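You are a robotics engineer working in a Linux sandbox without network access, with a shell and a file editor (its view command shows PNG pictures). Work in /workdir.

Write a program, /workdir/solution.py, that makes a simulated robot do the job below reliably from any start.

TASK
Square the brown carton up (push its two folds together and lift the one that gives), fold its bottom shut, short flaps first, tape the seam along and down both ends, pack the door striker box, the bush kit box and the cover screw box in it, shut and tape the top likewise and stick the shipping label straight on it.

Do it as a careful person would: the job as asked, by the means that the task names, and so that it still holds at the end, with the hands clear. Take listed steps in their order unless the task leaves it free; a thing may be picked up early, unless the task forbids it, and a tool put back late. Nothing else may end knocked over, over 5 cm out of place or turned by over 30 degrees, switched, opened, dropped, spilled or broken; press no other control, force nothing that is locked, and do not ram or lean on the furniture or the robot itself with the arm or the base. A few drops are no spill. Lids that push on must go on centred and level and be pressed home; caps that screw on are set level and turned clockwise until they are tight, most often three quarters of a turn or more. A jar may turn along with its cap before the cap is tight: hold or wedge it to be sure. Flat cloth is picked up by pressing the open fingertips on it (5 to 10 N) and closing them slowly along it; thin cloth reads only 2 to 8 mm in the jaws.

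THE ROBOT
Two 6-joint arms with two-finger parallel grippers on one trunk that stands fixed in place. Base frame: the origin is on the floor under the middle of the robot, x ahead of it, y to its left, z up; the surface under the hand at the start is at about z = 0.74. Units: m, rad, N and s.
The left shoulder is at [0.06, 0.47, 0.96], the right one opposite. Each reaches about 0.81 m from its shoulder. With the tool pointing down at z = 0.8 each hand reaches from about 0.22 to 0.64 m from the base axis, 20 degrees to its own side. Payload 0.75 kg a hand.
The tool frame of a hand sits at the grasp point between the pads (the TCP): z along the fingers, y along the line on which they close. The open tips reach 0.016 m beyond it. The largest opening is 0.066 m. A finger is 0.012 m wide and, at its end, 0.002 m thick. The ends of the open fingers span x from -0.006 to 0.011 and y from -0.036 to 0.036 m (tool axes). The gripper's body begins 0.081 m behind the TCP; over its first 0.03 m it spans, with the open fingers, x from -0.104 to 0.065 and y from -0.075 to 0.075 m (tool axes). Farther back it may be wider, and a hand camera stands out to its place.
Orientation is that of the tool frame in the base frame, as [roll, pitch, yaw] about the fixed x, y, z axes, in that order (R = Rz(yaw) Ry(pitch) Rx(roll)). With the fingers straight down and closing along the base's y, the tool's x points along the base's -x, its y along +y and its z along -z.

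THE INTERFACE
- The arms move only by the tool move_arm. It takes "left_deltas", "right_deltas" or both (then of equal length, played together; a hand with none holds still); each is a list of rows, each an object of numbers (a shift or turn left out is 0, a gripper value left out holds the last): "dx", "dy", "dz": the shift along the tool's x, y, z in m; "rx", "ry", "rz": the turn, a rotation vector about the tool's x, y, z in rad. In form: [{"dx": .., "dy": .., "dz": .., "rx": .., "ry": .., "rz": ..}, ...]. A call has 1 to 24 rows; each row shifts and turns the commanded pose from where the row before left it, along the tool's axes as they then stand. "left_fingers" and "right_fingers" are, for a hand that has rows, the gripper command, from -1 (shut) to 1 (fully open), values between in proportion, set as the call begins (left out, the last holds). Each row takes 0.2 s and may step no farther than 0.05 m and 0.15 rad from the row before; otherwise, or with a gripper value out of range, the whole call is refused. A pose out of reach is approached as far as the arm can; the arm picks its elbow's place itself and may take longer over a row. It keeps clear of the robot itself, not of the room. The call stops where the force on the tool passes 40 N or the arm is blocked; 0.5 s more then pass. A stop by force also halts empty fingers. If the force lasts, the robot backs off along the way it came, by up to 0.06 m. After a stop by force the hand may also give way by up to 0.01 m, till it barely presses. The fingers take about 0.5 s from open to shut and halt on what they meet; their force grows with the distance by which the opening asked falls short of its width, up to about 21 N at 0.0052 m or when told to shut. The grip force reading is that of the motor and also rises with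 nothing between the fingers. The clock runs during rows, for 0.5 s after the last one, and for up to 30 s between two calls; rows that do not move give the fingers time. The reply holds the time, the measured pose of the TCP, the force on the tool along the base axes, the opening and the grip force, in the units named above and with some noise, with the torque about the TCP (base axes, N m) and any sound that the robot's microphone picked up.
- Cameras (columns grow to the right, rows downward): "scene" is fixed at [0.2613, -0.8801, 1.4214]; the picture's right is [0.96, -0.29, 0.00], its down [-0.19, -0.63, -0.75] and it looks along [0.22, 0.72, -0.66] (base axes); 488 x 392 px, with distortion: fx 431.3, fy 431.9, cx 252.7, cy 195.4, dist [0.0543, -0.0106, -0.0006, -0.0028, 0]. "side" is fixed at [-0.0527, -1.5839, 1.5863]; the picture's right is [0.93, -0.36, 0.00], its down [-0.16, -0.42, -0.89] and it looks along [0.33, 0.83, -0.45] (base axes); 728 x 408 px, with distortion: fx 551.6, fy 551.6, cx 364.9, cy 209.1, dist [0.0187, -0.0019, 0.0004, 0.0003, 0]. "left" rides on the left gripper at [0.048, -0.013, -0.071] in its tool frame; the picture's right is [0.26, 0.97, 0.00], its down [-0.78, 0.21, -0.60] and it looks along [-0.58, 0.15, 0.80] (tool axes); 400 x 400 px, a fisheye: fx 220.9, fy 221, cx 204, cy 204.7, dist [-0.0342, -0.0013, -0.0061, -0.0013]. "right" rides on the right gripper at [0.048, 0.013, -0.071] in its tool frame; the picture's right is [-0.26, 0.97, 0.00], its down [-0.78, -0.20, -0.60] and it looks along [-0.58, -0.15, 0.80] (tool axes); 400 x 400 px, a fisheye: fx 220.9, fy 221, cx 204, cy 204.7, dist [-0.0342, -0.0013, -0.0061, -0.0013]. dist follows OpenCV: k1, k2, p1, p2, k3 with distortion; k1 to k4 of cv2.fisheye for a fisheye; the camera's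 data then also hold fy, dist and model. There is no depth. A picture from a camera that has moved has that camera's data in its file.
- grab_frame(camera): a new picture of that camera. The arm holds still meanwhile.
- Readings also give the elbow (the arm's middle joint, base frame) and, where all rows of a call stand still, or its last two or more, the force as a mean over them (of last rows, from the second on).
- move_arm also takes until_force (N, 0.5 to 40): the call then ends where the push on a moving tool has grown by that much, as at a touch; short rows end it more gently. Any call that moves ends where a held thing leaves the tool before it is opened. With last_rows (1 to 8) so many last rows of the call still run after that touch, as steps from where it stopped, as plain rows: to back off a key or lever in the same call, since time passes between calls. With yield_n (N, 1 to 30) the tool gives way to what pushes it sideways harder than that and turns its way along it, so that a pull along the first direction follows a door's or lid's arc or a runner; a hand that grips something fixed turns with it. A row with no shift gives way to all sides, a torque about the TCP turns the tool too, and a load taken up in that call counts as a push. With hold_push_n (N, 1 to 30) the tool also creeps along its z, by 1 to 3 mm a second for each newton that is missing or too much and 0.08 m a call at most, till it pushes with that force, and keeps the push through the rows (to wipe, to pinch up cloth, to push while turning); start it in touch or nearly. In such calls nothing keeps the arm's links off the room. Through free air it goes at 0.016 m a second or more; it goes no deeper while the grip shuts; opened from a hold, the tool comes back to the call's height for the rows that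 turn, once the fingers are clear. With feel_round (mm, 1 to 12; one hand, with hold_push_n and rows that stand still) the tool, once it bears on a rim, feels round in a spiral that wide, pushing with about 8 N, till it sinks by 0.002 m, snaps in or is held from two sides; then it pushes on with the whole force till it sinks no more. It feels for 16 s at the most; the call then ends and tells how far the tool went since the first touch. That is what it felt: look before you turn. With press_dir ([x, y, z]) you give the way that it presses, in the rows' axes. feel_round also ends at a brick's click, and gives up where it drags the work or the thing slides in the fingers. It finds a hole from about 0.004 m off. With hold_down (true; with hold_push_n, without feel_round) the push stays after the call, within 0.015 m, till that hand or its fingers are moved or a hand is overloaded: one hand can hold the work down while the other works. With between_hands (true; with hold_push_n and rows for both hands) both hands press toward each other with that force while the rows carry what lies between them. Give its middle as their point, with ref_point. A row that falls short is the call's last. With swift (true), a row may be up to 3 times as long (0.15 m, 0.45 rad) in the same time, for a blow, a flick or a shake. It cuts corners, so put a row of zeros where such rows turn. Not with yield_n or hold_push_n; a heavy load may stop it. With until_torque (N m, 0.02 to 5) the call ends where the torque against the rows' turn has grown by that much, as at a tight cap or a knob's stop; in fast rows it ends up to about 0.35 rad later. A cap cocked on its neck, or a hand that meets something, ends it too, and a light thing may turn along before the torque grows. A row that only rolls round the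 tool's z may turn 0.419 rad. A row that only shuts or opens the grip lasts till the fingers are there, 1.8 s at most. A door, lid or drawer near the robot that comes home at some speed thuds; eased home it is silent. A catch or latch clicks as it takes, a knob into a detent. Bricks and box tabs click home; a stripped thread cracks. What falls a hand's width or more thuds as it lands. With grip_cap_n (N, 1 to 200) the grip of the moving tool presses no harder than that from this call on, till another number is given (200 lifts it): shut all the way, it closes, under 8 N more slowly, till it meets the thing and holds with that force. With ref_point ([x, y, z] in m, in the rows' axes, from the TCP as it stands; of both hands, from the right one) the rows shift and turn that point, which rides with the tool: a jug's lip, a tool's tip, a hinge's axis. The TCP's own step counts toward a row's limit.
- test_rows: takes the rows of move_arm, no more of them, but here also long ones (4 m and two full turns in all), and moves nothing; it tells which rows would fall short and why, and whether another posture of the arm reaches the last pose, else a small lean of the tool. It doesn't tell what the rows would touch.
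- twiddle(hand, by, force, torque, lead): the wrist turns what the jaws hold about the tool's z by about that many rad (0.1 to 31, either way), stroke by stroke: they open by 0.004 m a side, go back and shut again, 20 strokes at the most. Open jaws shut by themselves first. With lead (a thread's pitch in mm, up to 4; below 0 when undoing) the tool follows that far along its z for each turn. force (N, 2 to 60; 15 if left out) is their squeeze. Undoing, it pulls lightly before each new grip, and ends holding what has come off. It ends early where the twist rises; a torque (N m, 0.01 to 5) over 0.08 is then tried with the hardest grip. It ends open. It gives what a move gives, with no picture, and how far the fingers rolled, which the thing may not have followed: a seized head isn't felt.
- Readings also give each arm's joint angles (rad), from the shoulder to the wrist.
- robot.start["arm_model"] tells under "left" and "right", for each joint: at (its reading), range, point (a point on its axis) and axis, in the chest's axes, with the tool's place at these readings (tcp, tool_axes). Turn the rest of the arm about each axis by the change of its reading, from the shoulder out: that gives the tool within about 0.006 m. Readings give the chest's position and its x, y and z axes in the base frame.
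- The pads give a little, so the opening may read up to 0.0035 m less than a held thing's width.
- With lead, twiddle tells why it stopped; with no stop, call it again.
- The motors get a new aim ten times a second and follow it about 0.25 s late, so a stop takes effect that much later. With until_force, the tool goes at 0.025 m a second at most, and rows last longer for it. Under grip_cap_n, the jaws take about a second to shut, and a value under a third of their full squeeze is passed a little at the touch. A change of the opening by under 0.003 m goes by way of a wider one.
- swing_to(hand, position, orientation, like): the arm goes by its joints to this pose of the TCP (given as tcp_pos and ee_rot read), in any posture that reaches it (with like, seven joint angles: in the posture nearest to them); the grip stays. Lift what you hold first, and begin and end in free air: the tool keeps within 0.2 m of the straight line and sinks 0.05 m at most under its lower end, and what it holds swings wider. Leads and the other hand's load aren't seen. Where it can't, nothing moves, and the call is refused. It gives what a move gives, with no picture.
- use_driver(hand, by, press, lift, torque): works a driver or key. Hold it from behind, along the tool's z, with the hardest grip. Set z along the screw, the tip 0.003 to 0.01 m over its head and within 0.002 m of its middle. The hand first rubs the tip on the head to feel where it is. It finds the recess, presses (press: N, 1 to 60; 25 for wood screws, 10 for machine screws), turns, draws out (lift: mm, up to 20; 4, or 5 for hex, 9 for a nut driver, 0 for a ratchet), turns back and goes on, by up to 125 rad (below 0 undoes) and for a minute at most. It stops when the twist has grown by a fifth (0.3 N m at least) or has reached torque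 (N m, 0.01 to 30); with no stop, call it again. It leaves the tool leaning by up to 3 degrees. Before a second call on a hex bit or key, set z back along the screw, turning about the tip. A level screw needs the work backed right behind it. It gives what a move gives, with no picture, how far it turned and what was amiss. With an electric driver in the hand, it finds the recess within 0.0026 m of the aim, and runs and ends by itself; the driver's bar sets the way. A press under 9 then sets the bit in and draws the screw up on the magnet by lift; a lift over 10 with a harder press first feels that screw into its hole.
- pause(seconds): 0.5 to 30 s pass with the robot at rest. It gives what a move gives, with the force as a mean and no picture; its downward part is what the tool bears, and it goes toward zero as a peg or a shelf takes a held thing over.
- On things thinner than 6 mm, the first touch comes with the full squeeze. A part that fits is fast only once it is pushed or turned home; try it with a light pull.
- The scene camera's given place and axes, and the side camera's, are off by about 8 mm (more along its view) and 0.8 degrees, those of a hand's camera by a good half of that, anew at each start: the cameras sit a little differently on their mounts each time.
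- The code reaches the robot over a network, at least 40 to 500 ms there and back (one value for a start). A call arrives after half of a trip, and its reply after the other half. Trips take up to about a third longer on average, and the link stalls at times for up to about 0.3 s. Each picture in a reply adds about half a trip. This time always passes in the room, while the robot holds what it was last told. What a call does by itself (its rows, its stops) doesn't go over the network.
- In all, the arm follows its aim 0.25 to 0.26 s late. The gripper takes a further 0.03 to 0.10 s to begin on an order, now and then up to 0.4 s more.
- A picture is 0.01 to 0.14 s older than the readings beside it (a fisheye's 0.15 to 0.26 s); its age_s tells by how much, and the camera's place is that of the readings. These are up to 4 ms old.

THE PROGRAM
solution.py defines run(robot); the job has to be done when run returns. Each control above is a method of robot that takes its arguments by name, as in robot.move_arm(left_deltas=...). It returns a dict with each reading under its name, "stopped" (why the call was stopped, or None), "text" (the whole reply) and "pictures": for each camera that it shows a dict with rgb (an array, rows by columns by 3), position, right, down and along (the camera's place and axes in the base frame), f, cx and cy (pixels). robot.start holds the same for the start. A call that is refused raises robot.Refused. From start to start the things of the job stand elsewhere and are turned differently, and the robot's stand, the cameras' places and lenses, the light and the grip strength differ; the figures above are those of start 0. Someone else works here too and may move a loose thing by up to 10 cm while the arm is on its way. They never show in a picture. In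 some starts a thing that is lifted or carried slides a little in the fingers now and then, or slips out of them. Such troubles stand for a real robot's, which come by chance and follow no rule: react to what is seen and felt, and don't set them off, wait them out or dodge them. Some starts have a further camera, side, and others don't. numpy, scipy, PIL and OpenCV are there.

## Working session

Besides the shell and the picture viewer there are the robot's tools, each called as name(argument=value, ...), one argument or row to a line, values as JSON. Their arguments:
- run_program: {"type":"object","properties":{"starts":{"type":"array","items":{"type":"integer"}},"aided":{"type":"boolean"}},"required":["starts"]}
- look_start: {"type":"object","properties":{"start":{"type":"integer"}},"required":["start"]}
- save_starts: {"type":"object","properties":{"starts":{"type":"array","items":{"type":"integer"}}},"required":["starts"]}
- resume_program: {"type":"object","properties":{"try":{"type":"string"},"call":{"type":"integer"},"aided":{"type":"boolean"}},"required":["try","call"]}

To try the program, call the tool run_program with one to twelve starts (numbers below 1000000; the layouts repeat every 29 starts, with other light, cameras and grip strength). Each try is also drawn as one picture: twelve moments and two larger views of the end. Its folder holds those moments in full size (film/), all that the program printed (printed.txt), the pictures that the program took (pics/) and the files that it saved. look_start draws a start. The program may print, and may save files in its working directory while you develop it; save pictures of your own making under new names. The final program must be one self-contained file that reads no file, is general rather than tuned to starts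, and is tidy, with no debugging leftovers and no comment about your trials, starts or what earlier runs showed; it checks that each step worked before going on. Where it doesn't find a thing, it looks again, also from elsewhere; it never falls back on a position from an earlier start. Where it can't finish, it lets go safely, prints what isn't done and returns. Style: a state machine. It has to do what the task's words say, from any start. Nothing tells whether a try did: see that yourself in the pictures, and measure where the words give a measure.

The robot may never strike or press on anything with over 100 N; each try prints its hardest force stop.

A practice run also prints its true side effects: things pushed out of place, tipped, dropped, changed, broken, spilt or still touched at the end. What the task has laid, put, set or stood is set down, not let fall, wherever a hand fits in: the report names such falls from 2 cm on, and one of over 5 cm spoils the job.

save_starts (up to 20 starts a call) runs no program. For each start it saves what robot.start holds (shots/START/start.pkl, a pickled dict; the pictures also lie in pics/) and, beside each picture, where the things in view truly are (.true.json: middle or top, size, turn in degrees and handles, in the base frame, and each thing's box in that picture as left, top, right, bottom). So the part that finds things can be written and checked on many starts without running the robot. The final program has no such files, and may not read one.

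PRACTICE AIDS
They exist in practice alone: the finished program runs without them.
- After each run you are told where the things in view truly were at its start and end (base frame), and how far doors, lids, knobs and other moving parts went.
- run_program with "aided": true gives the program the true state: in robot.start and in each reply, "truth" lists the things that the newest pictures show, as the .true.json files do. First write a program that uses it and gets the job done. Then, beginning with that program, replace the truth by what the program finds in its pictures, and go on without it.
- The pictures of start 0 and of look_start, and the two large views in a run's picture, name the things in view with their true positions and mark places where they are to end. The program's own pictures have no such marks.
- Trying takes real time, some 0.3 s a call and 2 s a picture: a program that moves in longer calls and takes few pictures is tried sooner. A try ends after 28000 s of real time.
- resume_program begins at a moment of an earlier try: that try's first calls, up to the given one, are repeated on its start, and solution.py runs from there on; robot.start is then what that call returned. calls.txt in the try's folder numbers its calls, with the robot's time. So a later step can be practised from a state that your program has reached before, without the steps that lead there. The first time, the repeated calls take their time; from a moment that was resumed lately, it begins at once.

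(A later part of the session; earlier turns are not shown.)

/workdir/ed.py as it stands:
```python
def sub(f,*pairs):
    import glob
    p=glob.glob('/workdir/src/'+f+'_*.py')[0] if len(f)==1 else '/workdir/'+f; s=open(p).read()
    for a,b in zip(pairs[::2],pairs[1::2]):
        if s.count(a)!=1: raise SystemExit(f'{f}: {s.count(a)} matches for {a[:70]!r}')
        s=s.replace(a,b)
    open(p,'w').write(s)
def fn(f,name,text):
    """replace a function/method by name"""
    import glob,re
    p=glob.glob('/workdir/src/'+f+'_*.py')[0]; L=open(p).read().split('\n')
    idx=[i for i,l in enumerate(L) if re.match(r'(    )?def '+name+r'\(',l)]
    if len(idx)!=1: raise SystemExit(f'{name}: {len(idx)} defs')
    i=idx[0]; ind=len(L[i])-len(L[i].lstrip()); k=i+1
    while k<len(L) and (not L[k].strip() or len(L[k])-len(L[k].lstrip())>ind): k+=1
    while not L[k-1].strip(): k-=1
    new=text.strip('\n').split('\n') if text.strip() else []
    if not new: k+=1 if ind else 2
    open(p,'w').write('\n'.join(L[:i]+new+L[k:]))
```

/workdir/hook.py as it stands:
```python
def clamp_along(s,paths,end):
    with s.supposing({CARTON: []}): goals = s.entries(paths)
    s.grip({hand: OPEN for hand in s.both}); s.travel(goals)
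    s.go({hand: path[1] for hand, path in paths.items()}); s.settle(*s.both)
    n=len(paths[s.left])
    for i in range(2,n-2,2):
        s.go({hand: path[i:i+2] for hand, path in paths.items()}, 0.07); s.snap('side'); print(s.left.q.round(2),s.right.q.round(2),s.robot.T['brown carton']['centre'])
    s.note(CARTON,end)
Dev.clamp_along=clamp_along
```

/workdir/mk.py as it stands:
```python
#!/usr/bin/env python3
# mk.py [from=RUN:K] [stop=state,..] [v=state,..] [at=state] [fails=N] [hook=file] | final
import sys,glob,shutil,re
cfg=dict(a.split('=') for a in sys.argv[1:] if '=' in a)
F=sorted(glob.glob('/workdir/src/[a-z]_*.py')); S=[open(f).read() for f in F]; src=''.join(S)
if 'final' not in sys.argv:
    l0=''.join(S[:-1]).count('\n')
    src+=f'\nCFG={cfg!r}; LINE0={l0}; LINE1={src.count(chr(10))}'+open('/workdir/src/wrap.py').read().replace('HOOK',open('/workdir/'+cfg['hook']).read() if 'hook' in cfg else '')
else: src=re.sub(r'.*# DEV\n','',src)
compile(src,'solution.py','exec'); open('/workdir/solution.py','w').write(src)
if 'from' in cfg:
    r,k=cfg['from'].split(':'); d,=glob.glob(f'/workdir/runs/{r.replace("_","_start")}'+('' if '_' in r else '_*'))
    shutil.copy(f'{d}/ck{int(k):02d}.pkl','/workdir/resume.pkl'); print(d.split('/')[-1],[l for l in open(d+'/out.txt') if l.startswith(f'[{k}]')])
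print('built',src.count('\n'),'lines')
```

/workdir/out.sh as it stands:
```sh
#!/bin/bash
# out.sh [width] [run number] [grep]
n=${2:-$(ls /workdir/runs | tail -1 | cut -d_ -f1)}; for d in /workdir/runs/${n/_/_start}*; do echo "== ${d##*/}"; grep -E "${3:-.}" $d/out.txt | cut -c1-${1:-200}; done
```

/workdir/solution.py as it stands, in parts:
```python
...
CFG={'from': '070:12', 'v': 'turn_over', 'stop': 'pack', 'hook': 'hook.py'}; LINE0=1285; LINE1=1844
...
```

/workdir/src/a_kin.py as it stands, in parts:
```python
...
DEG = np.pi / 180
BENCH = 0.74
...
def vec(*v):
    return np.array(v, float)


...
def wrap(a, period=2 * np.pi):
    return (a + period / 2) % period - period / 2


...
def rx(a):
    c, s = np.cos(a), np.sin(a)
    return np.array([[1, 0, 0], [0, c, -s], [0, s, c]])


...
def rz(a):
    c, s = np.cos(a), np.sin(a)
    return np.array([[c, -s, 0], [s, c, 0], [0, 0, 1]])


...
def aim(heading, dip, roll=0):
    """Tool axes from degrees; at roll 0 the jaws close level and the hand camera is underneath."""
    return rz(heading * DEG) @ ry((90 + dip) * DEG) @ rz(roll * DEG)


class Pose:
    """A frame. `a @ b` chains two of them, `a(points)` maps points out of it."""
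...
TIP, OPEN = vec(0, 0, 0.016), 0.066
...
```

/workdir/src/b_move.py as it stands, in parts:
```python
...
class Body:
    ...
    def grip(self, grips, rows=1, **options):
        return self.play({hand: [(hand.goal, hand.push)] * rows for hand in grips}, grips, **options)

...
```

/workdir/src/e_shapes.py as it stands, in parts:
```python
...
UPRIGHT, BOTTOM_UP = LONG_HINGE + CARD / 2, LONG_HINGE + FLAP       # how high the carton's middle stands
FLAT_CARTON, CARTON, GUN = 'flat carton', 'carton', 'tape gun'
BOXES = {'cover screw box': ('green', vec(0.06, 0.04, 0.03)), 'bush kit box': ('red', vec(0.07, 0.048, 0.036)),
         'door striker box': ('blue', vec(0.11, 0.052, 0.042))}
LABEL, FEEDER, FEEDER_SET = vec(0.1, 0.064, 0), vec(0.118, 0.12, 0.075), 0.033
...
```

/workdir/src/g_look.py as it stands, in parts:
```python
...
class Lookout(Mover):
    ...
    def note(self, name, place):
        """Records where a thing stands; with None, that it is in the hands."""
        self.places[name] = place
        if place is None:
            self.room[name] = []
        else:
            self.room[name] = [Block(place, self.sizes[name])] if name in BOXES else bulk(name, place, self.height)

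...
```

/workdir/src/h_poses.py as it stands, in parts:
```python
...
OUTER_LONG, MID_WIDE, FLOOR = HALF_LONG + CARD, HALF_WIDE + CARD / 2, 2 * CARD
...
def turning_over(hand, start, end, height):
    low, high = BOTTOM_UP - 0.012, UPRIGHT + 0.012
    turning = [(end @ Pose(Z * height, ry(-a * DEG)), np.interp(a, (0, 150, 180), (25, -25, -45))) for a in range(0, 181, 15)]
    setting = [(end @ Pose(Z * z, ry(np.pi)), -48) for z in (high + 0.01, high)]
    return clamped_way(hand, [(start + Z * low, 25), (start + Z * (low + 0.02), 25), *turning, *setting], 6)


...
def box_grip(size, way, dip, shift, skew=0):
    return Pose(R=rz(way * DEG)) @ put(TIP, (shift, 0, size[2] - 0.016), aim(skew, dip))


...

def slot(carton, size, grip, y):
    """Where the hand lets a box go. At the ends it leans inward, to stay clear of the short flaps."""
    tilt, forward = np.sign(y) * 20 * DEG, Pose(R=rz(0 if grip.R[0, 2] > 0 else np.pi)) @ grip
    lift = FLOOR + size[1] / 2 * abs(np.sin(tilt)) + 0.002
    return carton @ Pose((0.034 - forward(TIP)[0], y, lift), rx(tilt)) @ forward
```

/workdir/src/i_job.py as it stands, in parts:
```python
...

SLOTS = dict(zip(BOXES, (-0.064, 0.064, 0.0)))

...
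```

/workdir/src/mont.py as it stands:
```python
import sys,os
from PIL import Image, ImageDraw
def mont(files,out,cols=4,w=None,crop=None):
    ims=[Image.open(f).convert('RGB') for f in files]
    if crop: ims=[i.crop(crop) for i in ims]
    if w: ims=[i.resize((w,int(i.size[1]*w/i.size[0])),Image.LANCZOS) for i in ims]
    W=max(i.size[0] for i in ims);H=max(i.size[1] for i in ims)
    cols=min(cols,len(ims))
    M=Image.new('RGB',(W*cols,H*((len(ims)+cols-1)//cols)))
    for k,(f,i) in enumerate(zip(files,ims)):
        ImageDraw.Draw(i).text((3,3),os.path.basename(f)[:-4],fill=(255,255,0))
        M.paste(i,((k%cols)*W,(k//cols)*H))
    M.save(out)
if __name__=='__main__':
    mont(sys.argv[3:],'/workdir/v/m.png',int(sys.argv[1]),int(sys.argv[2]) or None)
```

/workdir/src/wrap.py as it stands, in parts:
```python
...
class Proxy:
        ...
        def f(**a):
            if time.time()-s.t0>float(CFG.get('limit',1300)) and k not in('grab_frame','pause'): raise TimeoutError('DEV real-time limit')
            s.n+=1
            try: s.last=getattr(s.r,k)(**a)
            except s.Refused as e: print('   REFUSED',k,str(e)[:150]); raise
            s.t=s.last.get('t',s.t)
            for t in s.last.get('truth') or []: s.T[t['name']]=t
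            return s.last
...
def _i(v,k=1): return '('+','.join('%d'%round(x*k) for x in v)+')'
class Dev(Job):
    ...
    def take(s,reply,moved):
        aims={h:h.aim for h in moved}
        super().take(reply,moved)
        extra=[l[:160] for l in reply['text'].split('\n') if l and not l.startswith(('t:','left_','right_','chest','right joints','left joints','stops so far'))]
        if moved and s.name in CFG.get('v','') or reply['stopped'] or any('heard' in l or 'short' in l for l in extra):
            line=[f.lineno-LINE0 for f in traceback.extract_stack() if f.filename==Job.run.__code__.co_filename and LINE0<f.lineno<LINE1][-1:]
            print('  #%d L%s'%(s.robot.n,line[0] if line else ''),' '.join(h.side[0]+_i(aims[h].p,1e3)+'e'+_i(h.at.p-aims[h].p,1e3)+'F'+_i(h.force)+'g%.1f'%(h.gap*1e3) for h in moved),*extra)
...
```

View /workdir/v/m.png

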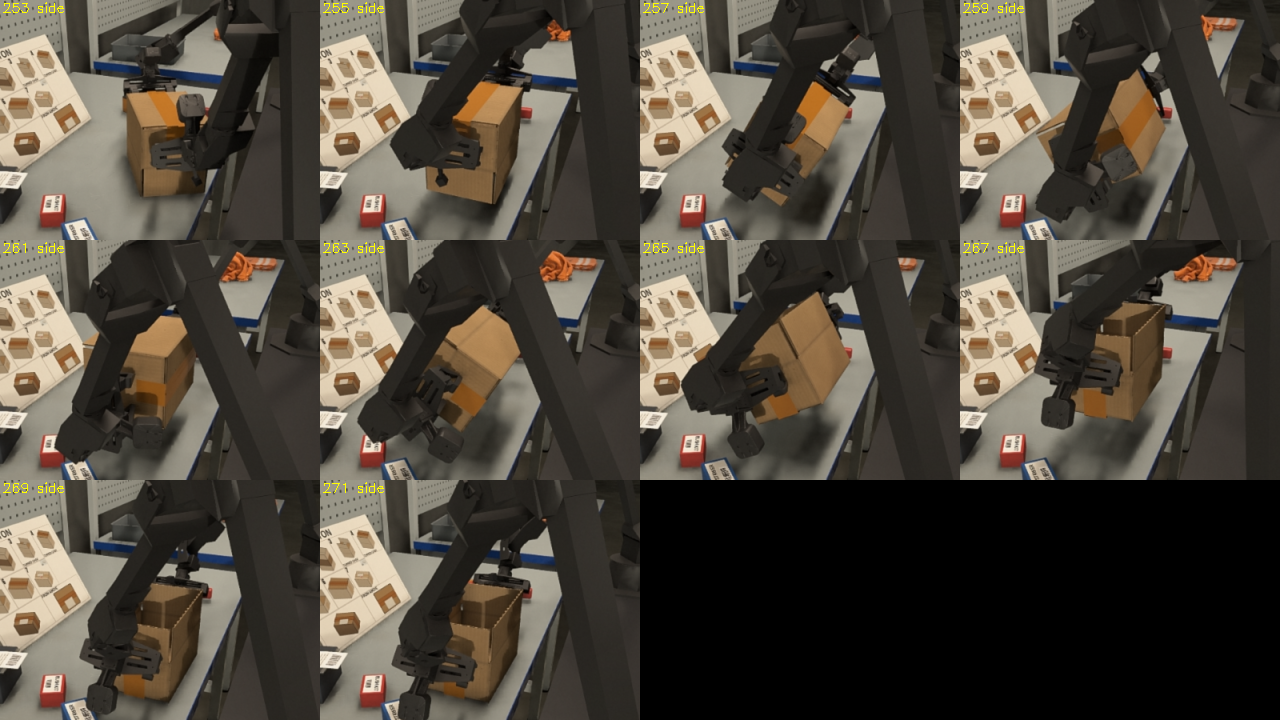

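```bash
cd /workdir; ls runs/070_start18/film; sed -n '244,256p' runs/070_start18/calls.txt | tr '\n' ';'; python3 src/mont.py 4 320 $(ls runs/070_start18/film/*.png | tail -4)
```

```text
00_439s.png
01_462s.png
02_487s.png
03_487s.png
04_514s.png
05_529s.png
06_560s.png
07_570s.png
08_577s.png
09_577s.png
10_578s.png
11_579s.png
244 528.7 s grab_frame;245 530.5 s move_arm;246 533.6 s swing_to;247 535.1 s swing_to;248 539.8 s swing_to;249 541.4 s move_arm;250 542.5 s move_arm;251 543.7 s move_arm;252 549.8 s move_arm;253 555.6 s move_arm;254 560.3 s move_arm;255 563.0 s move_arm;256 564.4 s pause;
```

View /workdir/v/m.png

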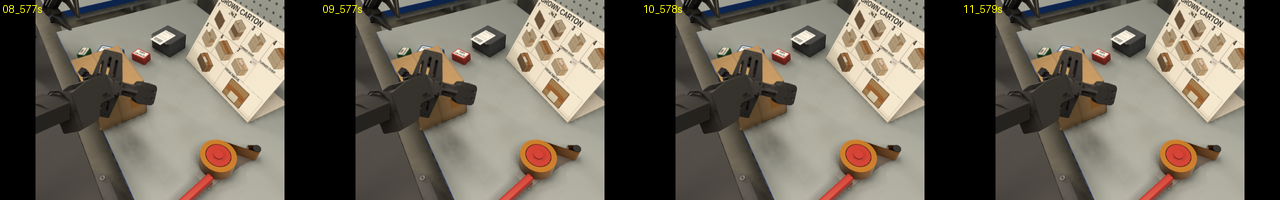

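```bash
cd /workdir; python3 - <<'E'
from ed import *
sub('h',"*turning, *setting], 6)","*turning, *setting], 10)")
sub('i',"for hand, path in paths.items()}, 0.07)\n        self.note(CARTON, end)","for hand, path in paths.items()}, 0.055)\n        self.note(CARTON, end)")
E
./mk.py from=071:13 v=pack stop=fold_short_flaps
```

```text
071_start18 ['[13] pack #271 t573 r42\n']
built 1930 lines
```

resume_program(
  try="071_start18",
  call=271,
  aided=true,
)

```text
start 18: the program ran to its end; ended at 575 s after 2 calls; force stops 1, the hardest at 40 N; side effects: none; picture: runs/072_start18/film.png
truly, at the start (base frame, m): brown carton middle [0.393, -0.068, 0.742], turned -86.0 degrees; door striker box middle [0.352, 0.178, 0.761], turned -72.0 degrees; brown carton inside top [0.348, -0.072, 0.818], turned -86.0 degrees; bush kit box middle [0.536, 0.183, 0.758], turned 117.0 degrees; cover screw box middle [0.32, 0.33, 0.755], turned -131.0 degrees; shipping label middle [0.656, 0.194, 0.815], turned -73.0 degrees; brown carton front bottom flap middle [0.304, -0.075, 0.742], turned to 0.0 degrees (shut 90.0, open 0.0); brown carton left bottom flap middle [0.305, -0.04, 0.748], turned to 0.0 degrees (shut 90.0, open 0.0); brown carton left wall middle [0.39, -0.033, 0.748], turned to 2.0 degrees (shut 90.0, open 0.0); brown carton back bottom flap middle [0.315, -0.224, 0.751], turned to 0.0 degrees (shut 90.0, open 0.0); brown carton back wall middle [0.404, -0.218, 0.751], turned to 178.0 degrees (shut 90.0, open 0.0); brown carton right bottom flap middle [0.321, -0.259, 0.744], turned to -0.0 degrees (shut 90.0, open 0.0); brown carton right wall middle [0.406, -0.253, 0.744], turned to 2.0 degrees (shut 90.0, open 0.0);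 brown carton left top flap middle [0.475, -0.027, 0.748], turned to 0.0 degrees (shut 90.0, open 0.0); brown carton front top flap middle [0.481, -0.062, 0.742], turned to 0.0 degrees (shut 90.0, open 0.0); brown carton back top flap middle [0.492, -0.211, 0.751], turned to 0.0 degrees (shut 90.0, open 0.0)
truly, at the end (base frame, m): brown carton middle [0.452, 0.0, 0.792], turned -91.0 degrees; door striker box middle [0.424, 0.262, 0.761], turned -45.0 degrees; bush kit box middle [0.536, 0.183, 0.758], turned 117.0 degrees; cover screw box middle [0.32, 0.33, 0.755], turned -131.0 degrees; shipping label middle [0.656, 0.194, 0.815], turned -73.0 degrees; brown carton left top flap middle [0.378, 0.111, 0.877], turned to 0.0 degrees (shut 90.0, open 0.0); brown carton right wall middle [0.372, -0.113, 0.792], turned to 87.8 degrees (shut 90.0, open 0.0); brown carton left wall middle [0.378, 0.111, 0.792], turned to 87.8 degrees (shut 90.0, open 0.0); brown carton right top flap middle [0.372, -0.113, 0.877], turned to -0.0 degrees (shut 90.0, open 0.0); brown carton right bottom flap middle [0.372, -0.075, 0.745], turned to 89.8 degrees (shut 90.0, open 0.0); brown carton left bottom flap middle [0.378, 0.073, 0.745], turned to 89.8 degrees (shut 90.0, open 0.0); brown carton front top flap middle [0.451, 0.0, 0.881], turned to 1.0 degrees (shut 90.0, open 0.0); brown carton back wall middle [0.298, -0.002, 0.792], turned to 92.2 degrees (shut 90.0, open 0.0); brown carton back top flap middle [0.298, -0.002, 0.881], turned to -0.2 degrees (shut 90.0, open 0.0); brown carton front bottom flap middle [0.414, 0.001, 0.742], turned to 90.1 degrees (shut 90.0, open 0.0); brown carton back bottom flap middle [0.336, -0.003, 0.742], turned to 90.0 degrees (shut 90.0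, open 0.0)
truly, parts that move: brown carton front bottom flap turns from 90 (shut) to 0 (open) degrees: 0 at the start, 0 to 90.2 on the way, 90.1 at the end; brown carton left bottom flap turns from 90 (shut) to 0 (open) degrees: 0 at the start, 0 to 90 on the way, 89.8 at the end; brown carton left wall turns from 90 (shut) to 0 (open) degrees: 2 at the start, 2 to 87.8 on the way, 87.8 at the end; brown carton back bottom flap turns from 90 (shut) to 0 (open) degrees: 0 at the start, 0 to 90.3 on the way, 90 at the end; brown carton back wall turns from 90 (shut) to 0 (open) degrees: 178 at the start, 92.2 to 178 on the way, 92.2 at the end; brown carton right bottom flap turns from 90 (shut) to 0 (open) degrees: -0 at the start, -0 to 90 on the way, 89.8 at the end; brown carton right wall turns from 90 (shut) to 0 (open) degrees: 2 at the start, 2 to 87.8 on the way, 87.8 at the end; brown carton left top flap turns from 90 (shut) to 0 (open) degrees: 0 at the start, 0 to 0 on the way, 0 at the end
```

```bash
cd /workdir; ./out.sh 170 | grep -vE 'L(192|52[5-7]) '
```

```text
== 072_start18
Traceback (most recent call last):
  File "solution.py", line 1922, in run
    if norm(h.reading.p-robot.start[h.side+'_tcp_pos'])>0.004: raise Exception('STATE MISMATCH')
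Exception: STATE MISMATCH
  #273 T yaw-91 tilt90 bbf=90 fbf=90.1 ftf=1 lbf=89.8 lw=87.8 rbf=89.8 rw=87.8
[13] end #273
END t574 r2
```

```bash
cd /workdir; paste <(sed -n '240,271p' runs/071_start18/calls.txt) <(sed -n '240,271p' runs/072_start18/calls.txt) | awk '{printf "%s:%s/%s:%s ",$1,$2,$6,substr($4,1,2)}'; python3 - <<'E'
import pickle,numpy as np
for r in('071','072'):
    l=pickle.load(open(f'/workdir/runs/{r}_start18/log.pkl','rb'))[-1]; print({k:q.round(2) for k,q in l['q'].items()})
E
ls runs/072_start18 runs/072_start18/film | tr '\n' ' '; ./pv.py 072 2 1.4 272-273
```

```text
240:523.3/523.3:gr 241:526.0/526.0:mo 242:527.5/527.5:pa 243:528.0/528.0:gr 244:528.7/528.7:gr 245:530.3/530.3:mo 246:533.5/533.5:sw 247:535.0/535.0:sw 248:539.7/539.7:sw 249:541.2/541.4:mo 250:542.6/542.6:mo 251:543.8/543.8:mo 252:545.4/545.4:mo 253:545.9/545.9:gr 254:549.9/549.6:mo 255:550.3/550.0:gr 256:552.8/552.5:mo 257:553.2/552.9:gr 258:555.8/555.5:mo 259:556.2/556.0:gr 260:558.6/558.5:mo 261:559.1/559.0:gr 262:561.5/561.4:mo 263:562.0/561.9:gr 264:564.4/564.3:mo 265:564.9/564.8:gr 266:567.3/567.2:mo 267:567.8/567.6:gr 268:570.7/570.9:mo 269:571.2/571.4:gr 270:573.1/573.2:mo 271:573.5/573.7:gr {'left': array([ 0.53,  0.42,  2.08, -1.87, -0.67, -2.12]), 'right': array([ 0.52,  0.43,  2.07, -1.87, -0.68, -2.06])}
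{'left': array([ 0.53,  0.42,  2.08, -1.87, -0.67, -2.12]), 'right': array([ 0.52,  0.43,  2.07, -1.87, -0.68, -2.06])}
runs/072_start18: calls.txt ck13.pkl film film.png log.pkl out.txt pics printed.txt solution.py  runs/072_start18/film: 00_528s.png 01_528s.png 02_556s.png 03_556s.png 04_556s.png 05_556s.png 06_574s.png 07_574s.png 08_574s.png 09_574s.png 10_575s.png 11_575s.png 
```

View /workdir/v/m.png

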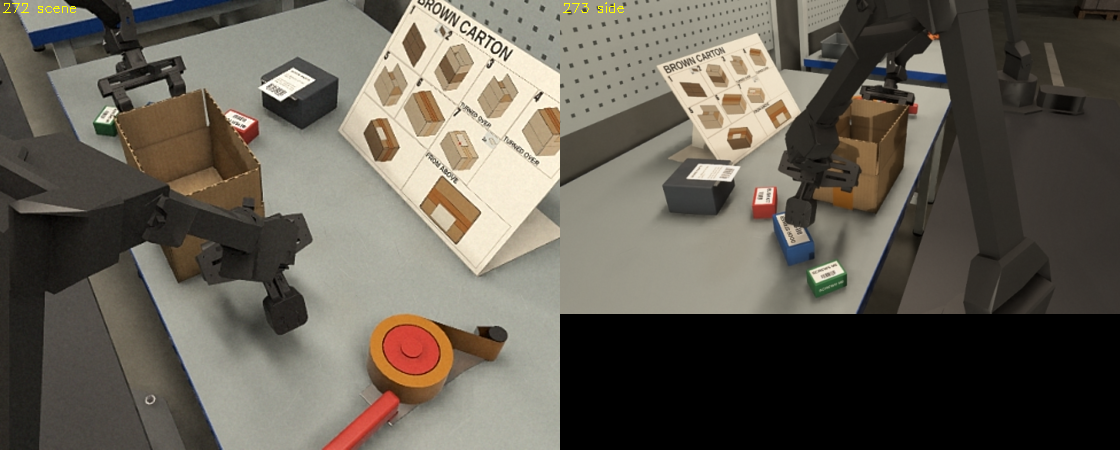

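```bash
cd /workdir; python3 - <<'E'
from ed import *
sub('src/wrap.py',"raise Exception('STATE MISMATCH')","raise Exception('STATE MISMATCH %s'%[_i(robot.start[h.side+'_tcp_pos']-h.reading.p,1e3) for h in j.both])",
"        aims={h:h.aim for h in moved}\n","        aims={h:h.aim for h in moved}; gaps={h:h.gap for h in moved}\n","if moved and s.name in CFG.get('v','') or reply","if moved and s.name in CFG.get('v','') and not any(f.name in('travel','settle') for f in traceback.extract_stack()) or reply")
E
./mk.py from=070:12 v=turn_over,pack stop=fold_short_flaps
```

```text
070_start18 ['[12] turn_over #244 t528 r84\n']
built 1930 lines
```

resume_program(
  try="070_start18",
  call=244,
  aided=true,
)

```text
start 18: the program ran to its end; ended at 791 s after 121 calls; force stops 0; side effects: none; picture: runs/073_start18/film.png
truly, at the start (base frame, m): brown carton middle [0.393, -0.068, 0.742], turned -86.0 degrees; door striker box middle [0.352, 0.178, 0.761], turned -72.0 degrees; brown carton inside top [0.348, -0.072, 0.818], turned -86.0 degrees; bush kit box middle [0.536, 0.183, 0.758], turned 117.0 degrees; cover screw box middle [0.32, 0.33, 0.755], turned -131.0 degrees; shipping label middle [0.656, 0.194, 0.815], turned -73.0 degrees; brown carton front bottom flap middle [0.304, -0.075, 0.742], turned to 0.0 degrees (shut 90.0, open 0.0); brown carton left bottom flap middle [0.305, -0.04, 0.748], turned to 0.0 degrees (shut 90.0, open 0.0); brown carton left wall middle [0.39, -0.033, 0.748], turned to 2.0 degrees (shut 90.0, open 0.0); brown carton back bottom flap middle [0.315, -0.224, 0.751], turned to 0.0 degrees (shut 90.0, open 0.0); brown carton back wall middle [0.404, -0.218, 0.751], turned to 178.0 degrees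 (shut 90.0, open 0.0); brown carton right bottom flap middle [0.321, -0.259, 0.744], turned to -0.0 degrees (shut 90.0, open 0.0); brown carton right wall middle [0.406, -0.253, 0.744], turned to 2.0 degrees (shut 90.0, open 0.0); brown carton left top flap middle [0.475, -0.027, 0.748], turned to 0.0 degrees (shut 90.0, open 0.0); brown carton front top flap middle [0.481, -0.062, 0.742], turned to 0.0 degrees (shut 90.0, open 0.0); brown carton back top flap middle [0.492, -0.211, 0.751], turned to 0.0 degrees (shut 90.0, open 0.0)
truly, at the end (base frame, m): brown carton middle [0.447, -0.048, 0.792], turned -61.0 degrees; door striker box middle [0.39, -0.083, 0.764], turned -152.0 degrees; bush kit box middle [0.377, -0.017, 0.765], turned -149.0 degrees; cover screw box middle [0.45, -0.126, 0.762], turned -150.0 degrees; shipping label middle [0.656, 0.194, 0.815], turned -73.0 degrees; brown carton right top flap middle [0.435, -0.185, 0.877], turned to -0.0 degrees (shut 90.0, open 0.0); brown carton left top flap middle [0.327, 0.011, 0.877], turned to 0.0 degrees (shut 90.0, open 0.0); brown carton back top flap middle [0.315, -0.127, 0.881], turned to -0.2 degrees (shut 90.0, open 0.0); brown carton front top flap middle [0.448, -0.048, 0.881], turned to -1.0 degrees (shut 90.0, open 0.0); brown carton right wall middle [0.435, -0.185, 0.792], turned to 87.8 degrees (shut 90.0, open 0.0); brown carton left wall middle [0.327, 0.011, 0.792], turned to 87.8 degrees (shut 90.0, open 0.0); brown carton back wall middle [0.315, -0.127, 0.792], turned to 92.2 degrees (shut 90.0, open 0.0); brown carton right bottom flap middle [0.415, -0.153, 0.745], turned to 89.7 degrees (shut 90.0, open 0.0); brown carton left bottom flap middle [0.347, -0.022, 0.745], turned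 to 89.7 degrees (shut 90.0, open 0.0); red tape gun middle [0.483, -0.419, 0.769], turned 12.0 degrees; brown carton back bottom flap middle [0.349, -0.108, 0.742], turned to 90.0 degrees (shut 90.0, open 0.0)
truly, parts that move: brown carton front bottom flap turns from 90 (shut) to 0 (open) degrees: 0 at the start, 0 to 90.2 on the way, 90 at the end; brown carton left bottom flap turns from 90 (shut) to 0 (open) degrees: 0 at the start, 0 to 90 on the way, 89.7 at the end; brown carton left wall turns from 90 (shut) to 0 (open) degrees: 2 at the start, 2 to 87.8 on the way, 87.8 at the end; brown carton back bottom flap turns from 90 (shut) to 0 (open) degrees: 0 at the start, 0 to 90.3 on the way, 90 at the end; brown carton back wall turns from 90 (shut) to 0 (open) degrees: 178 at the start, 92.2 to 178 on the way, 92.2 at the end; brown carton right bottom flap turns from 90 (shut) to 0 (open) degrees: -0 at the start, -0 to 90 on the way, 89.7 at the end; brown carton right wall turns from 90 (shut) to 0 (open) degrees: 2 at the start, 2 to 87.8 on the way, 87.8 at the end; brown carton left top flap turns from 90 (shut) to 0 (open) degrees: 0 at the start, 0 to 0 on the way, 0 at the end
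```

```bash
cd /workdir; ./out.sh 170 | sed 's/ [a-z]bf=[-0-9.]*//g'
```

```text
== 073_start18
[12] turn_over #244 t529 r0
  #245 L315 l(379,64,1032)e(2,1,-1)F(4,-4,0)g66.1 r(406,-269,1004)e(-2,-1,0)F(0,0,-2)g65.8
  #249 L317 l(298,37,861)e(-1,-1,-1)F(-2,2,2)g66.1 r(450,-222,861)e(-1,0,1)F(2,0,2)g65.8
  #251 L319 l(370,192,870)e(-6,-64,38)F(0,7,2)g66.1 r(370,-192,870)e(-1,61,38)F(1,-6,2)g65.8
  #252 L319 l(370,192,870)e(5,-60,36)F(0,9,-4)g66.1 r(370,-192,870)e(1,61,38)F(-2,-8,-2)g65.8
  #253 L319 l(370,192,870)e(-1,-61,-20)F(2,6,2)g66.1 r(370,-192,870)e(-2,60,-22)F(2,-6,2)g65.8
  #254 L319 l(370,192,870)e(-3,-1,1)F(2,-1,-2)g66.1 r(370,-192,870)e(-2,0,1)F(4,2,-3)g65.8
[13] pack #254 t564 r42
  #261 carton True (368,0) -1.3 op88 (1,1,0,0) | T yaw-92 tilt90 ftf=1.1 in[0.372,0.003,0.748] lw=87.8 rw=87.8
  #263 L192 l(292,172,1005)e(-1,2,-1)F(2,0,0)g66.1
  #267 measure cover screw box True (316,330) 48 err (-4,0)-1.4
  #268 L200 l(315,328,799)e(-2,1,1)F(0,0,2)g61.9
  #271 L202 l(315,328,769)e(0,1,0)F(0,2,2)g61.9
  #272 L203 l(315,328,769)e(0,1,-1)F(-2,1,5)g39.2
  #273 L210 l(315,328,829)e(3,-2,2)F(0,1,-4)g39.2
  #276 L533 l(394,-55,822)e(0,-2,3)F(0,-1,1)g39.2
  #277 L534 l(394,-55,782)e(8,-4,20)F(-2,6,13)g39.2
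  #280 T yaw-92 tilt88 in[0.372,0.003,0.75] lw=87.8 rw=87.8
  #281 L216 l(394,-55,782)e(10,-4,21)F(0,1,14)g52.2
  #282 L538 l(394,-55,982)e(1,-1,-4)F(0,-1,-2)g52.2
[14] pack #282 t624 r95
  #289 carton True (367,0) -1.7 op88 (0,0,1,0) | T yaw-92 tilt90 in[0.372,0.003,0.748] lw=87.8 rw=87.8
  #291 L192 l(228,74,1032)e(2,-1,2)F(2,-2,1)g66.1
  #296 measure bush kit box True (532,182) 116 err (-4,-1)-1.4
  #297 L200 l(532,182,805)e(-1,0,0)F(-5,2,2)g66.1
  #298 L202 l(532,182,775)e(-2,0,0)F(-1,0,2)g66.1
  #299 L203 l(532,182,775)e(-2,0,0)F(-1,2,3)g46.2
  #300 L210 l(532,182,835)e(0,0,-2)F(0,0,-3)g46.2
  #305 L533 l(396,51,829)e(-2,2,2)F(1,-1,1)g46.2
  #306 L534 l(396,51,789)e(0,0,11)F(-2,4,9)g46.2
  #309 T yaw-92 tilt90 in[0.372,0.003,0.748] lw=87.8 rw=87.8
  #310 L216 l(396,51,789)e(1,0,11)F(-2,2,8)g60.2
  #311 L538 l(396,51,989)e(-1,1,-4)F(0,1,-2)g60.2
[15] pack #311 t684 r153
  #318 carton True (368,0) -1.8 op88 (-1,1,-1,0) | T yaw-92 tilt90 ftf=-1 in[0.372,0.003,0.748] lw=87.8 rw=87.8
  #320 L192 l(205,-29,1027)e(-2,-1,4)F(1,-1,-1)g66.1
  #323 measure door striker box True (421,258) 136 err (-3,-4)0.6
  #324 L200 l(407,272,811)e(-1,-2,0)F(0,0,1)g66.1
  #326 L202 l(407,272,781)e(-1,-1,1)F(0,-1,2)g66.1
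  #327 L203 l(407,272,781)e(-1,0,0)F(0,0,4)g51.4
  #328 L210 l(407,272,841)e(0,0,-4)F(0,0,-5)g51.4
  #332 L533 l(395,-1,829)e(-2,0,-3)F(1,0,0)g51.4
  #333 L534 l(395,-1,789)e(-2,-2,-1)F(0,2,2)g51.4
  #336 T yaw-92 tilt90 ftf=-1 in[0.372,0.003,0.748] lw=87.8 rw=87.8
  #337 L216 l(395,-1,789)e(-1,-2,-1)F(-2,3,5)g63.3
  #338 L538 l(395,-1,989)e(-2,-2,-6)F(3,-4,-1)g63.3
[16] set_at_station #338 t743 r203
  #345 carton True (368,1) -1.9 op88 (-1,1,0,-1) | T yaw-92 tilt90 ftf=-1 in[0.372,0.003,0.748] lw=87.8 rw=87.8
  #363 carton True (376,-89) 28.0 op87 (-1,0,-1,0) | T yaw-61 tilt90 ftf=-1 lw=87.8 rw=87.8
[17] fold_short_flaps #363 t788 r238
  #365 T yaw-61 tilt90 ftf=-1 lw=87.8 rw=87.8
END t788 r241
```

```bash
cd /workdir; ./pv.py 073 3 1.05 279 308 335 280:60,0,340,260 309:60,0,340,260 341
```

```text
(no output)
```

View /workdir/v/m.png

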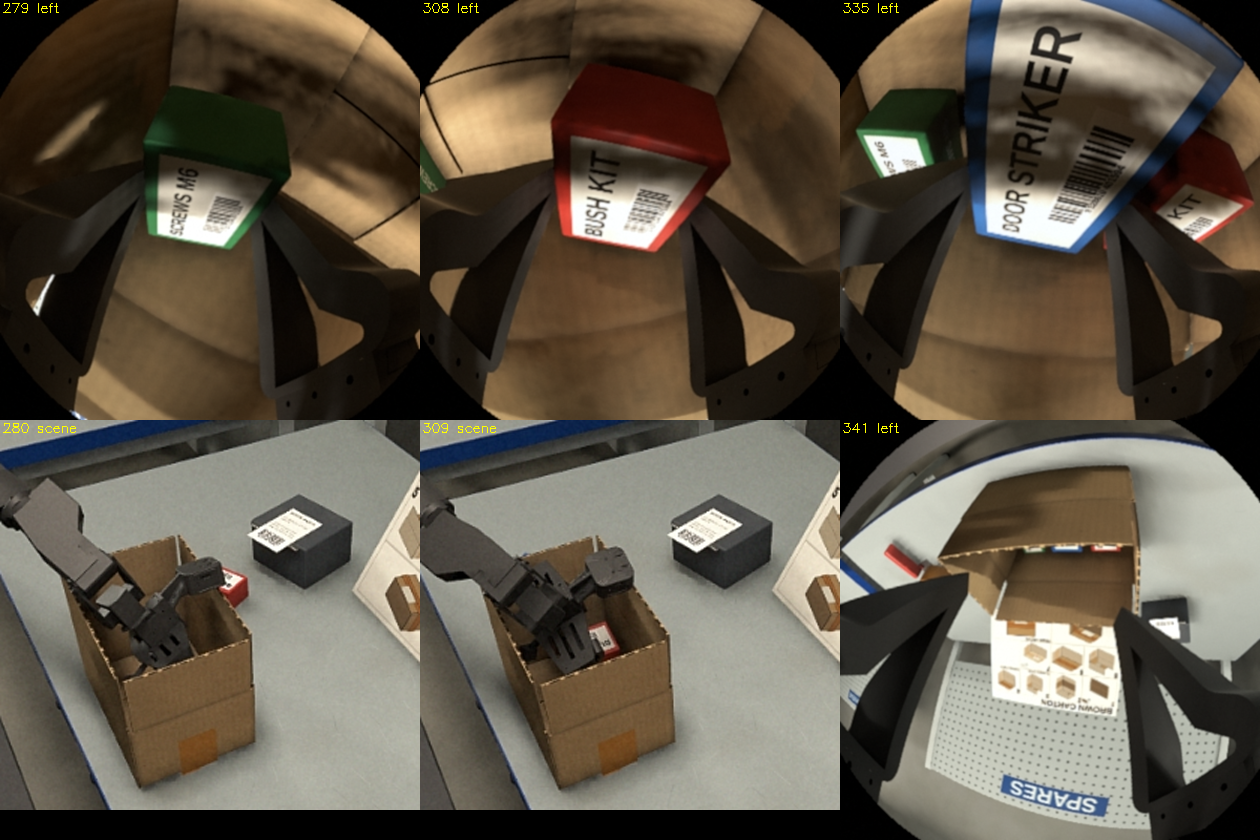

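```bash
cd /workdir; python3 - <<'E'
from ed import *
fn('h','slot','''
def slot(carton, size, grip, y):
    """Where the hand lets a box go: as low as the flaps' rim lets its housing come. At the ends it leans inward."""
    tilt, forward = np.sign(y) * 19 * DEG, Pose(R=rz(0 if grip.R[0, 2] > 0 else np.pi)) @ grip
    lift = FLOOR + size[1] / 2 * abs(np.sin(tilt)) + 0.001
    pose = carton @ Pose((0.034 - forward(TIP)[0], y, lift), rx(tilt)) @ forward
    housing = pose([(-0.111, side, -0.093) for side in (-0.021, 0.021)])[:, 2].min()
    return pose + Z * max(0, BENCH + UPRIGHT + BOTTOM_UP - housing)
''')
sub('h',"size[2] - 0.016), aim(skew","size[2] - 0.015), aim(skew")
sub('e',"""BOXES = {'cover screw box': ('green', vec(0.06, 0.04, 0.03)), 'bush kit box': ('red', vec(0.07, 0.048, 0.036)),
         'door striker box': ('blue', vec(0.11, 0.052, 0.042))}""","""BOXES = {'door striker box': ('blue', vec(0.11, 0.052, 0.042)), 'bush kit box': ('red', vec(0.07, 0.048, 0.036)),
         'cover screw box': ('green', vec(0.06, 0.04, 0.03))}""")
sub('i',"(-0.064, 0.064, 0.0)","(-0.063, 0.062, 0.0)")
E
./mk.py from=073:17 v=fold_short_flaps,fold_long_flaps stop=take_label
```

```text
073_start18 ['[17] fold_short_flaps #363 t788 r238\n']
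built 1932 lines
```

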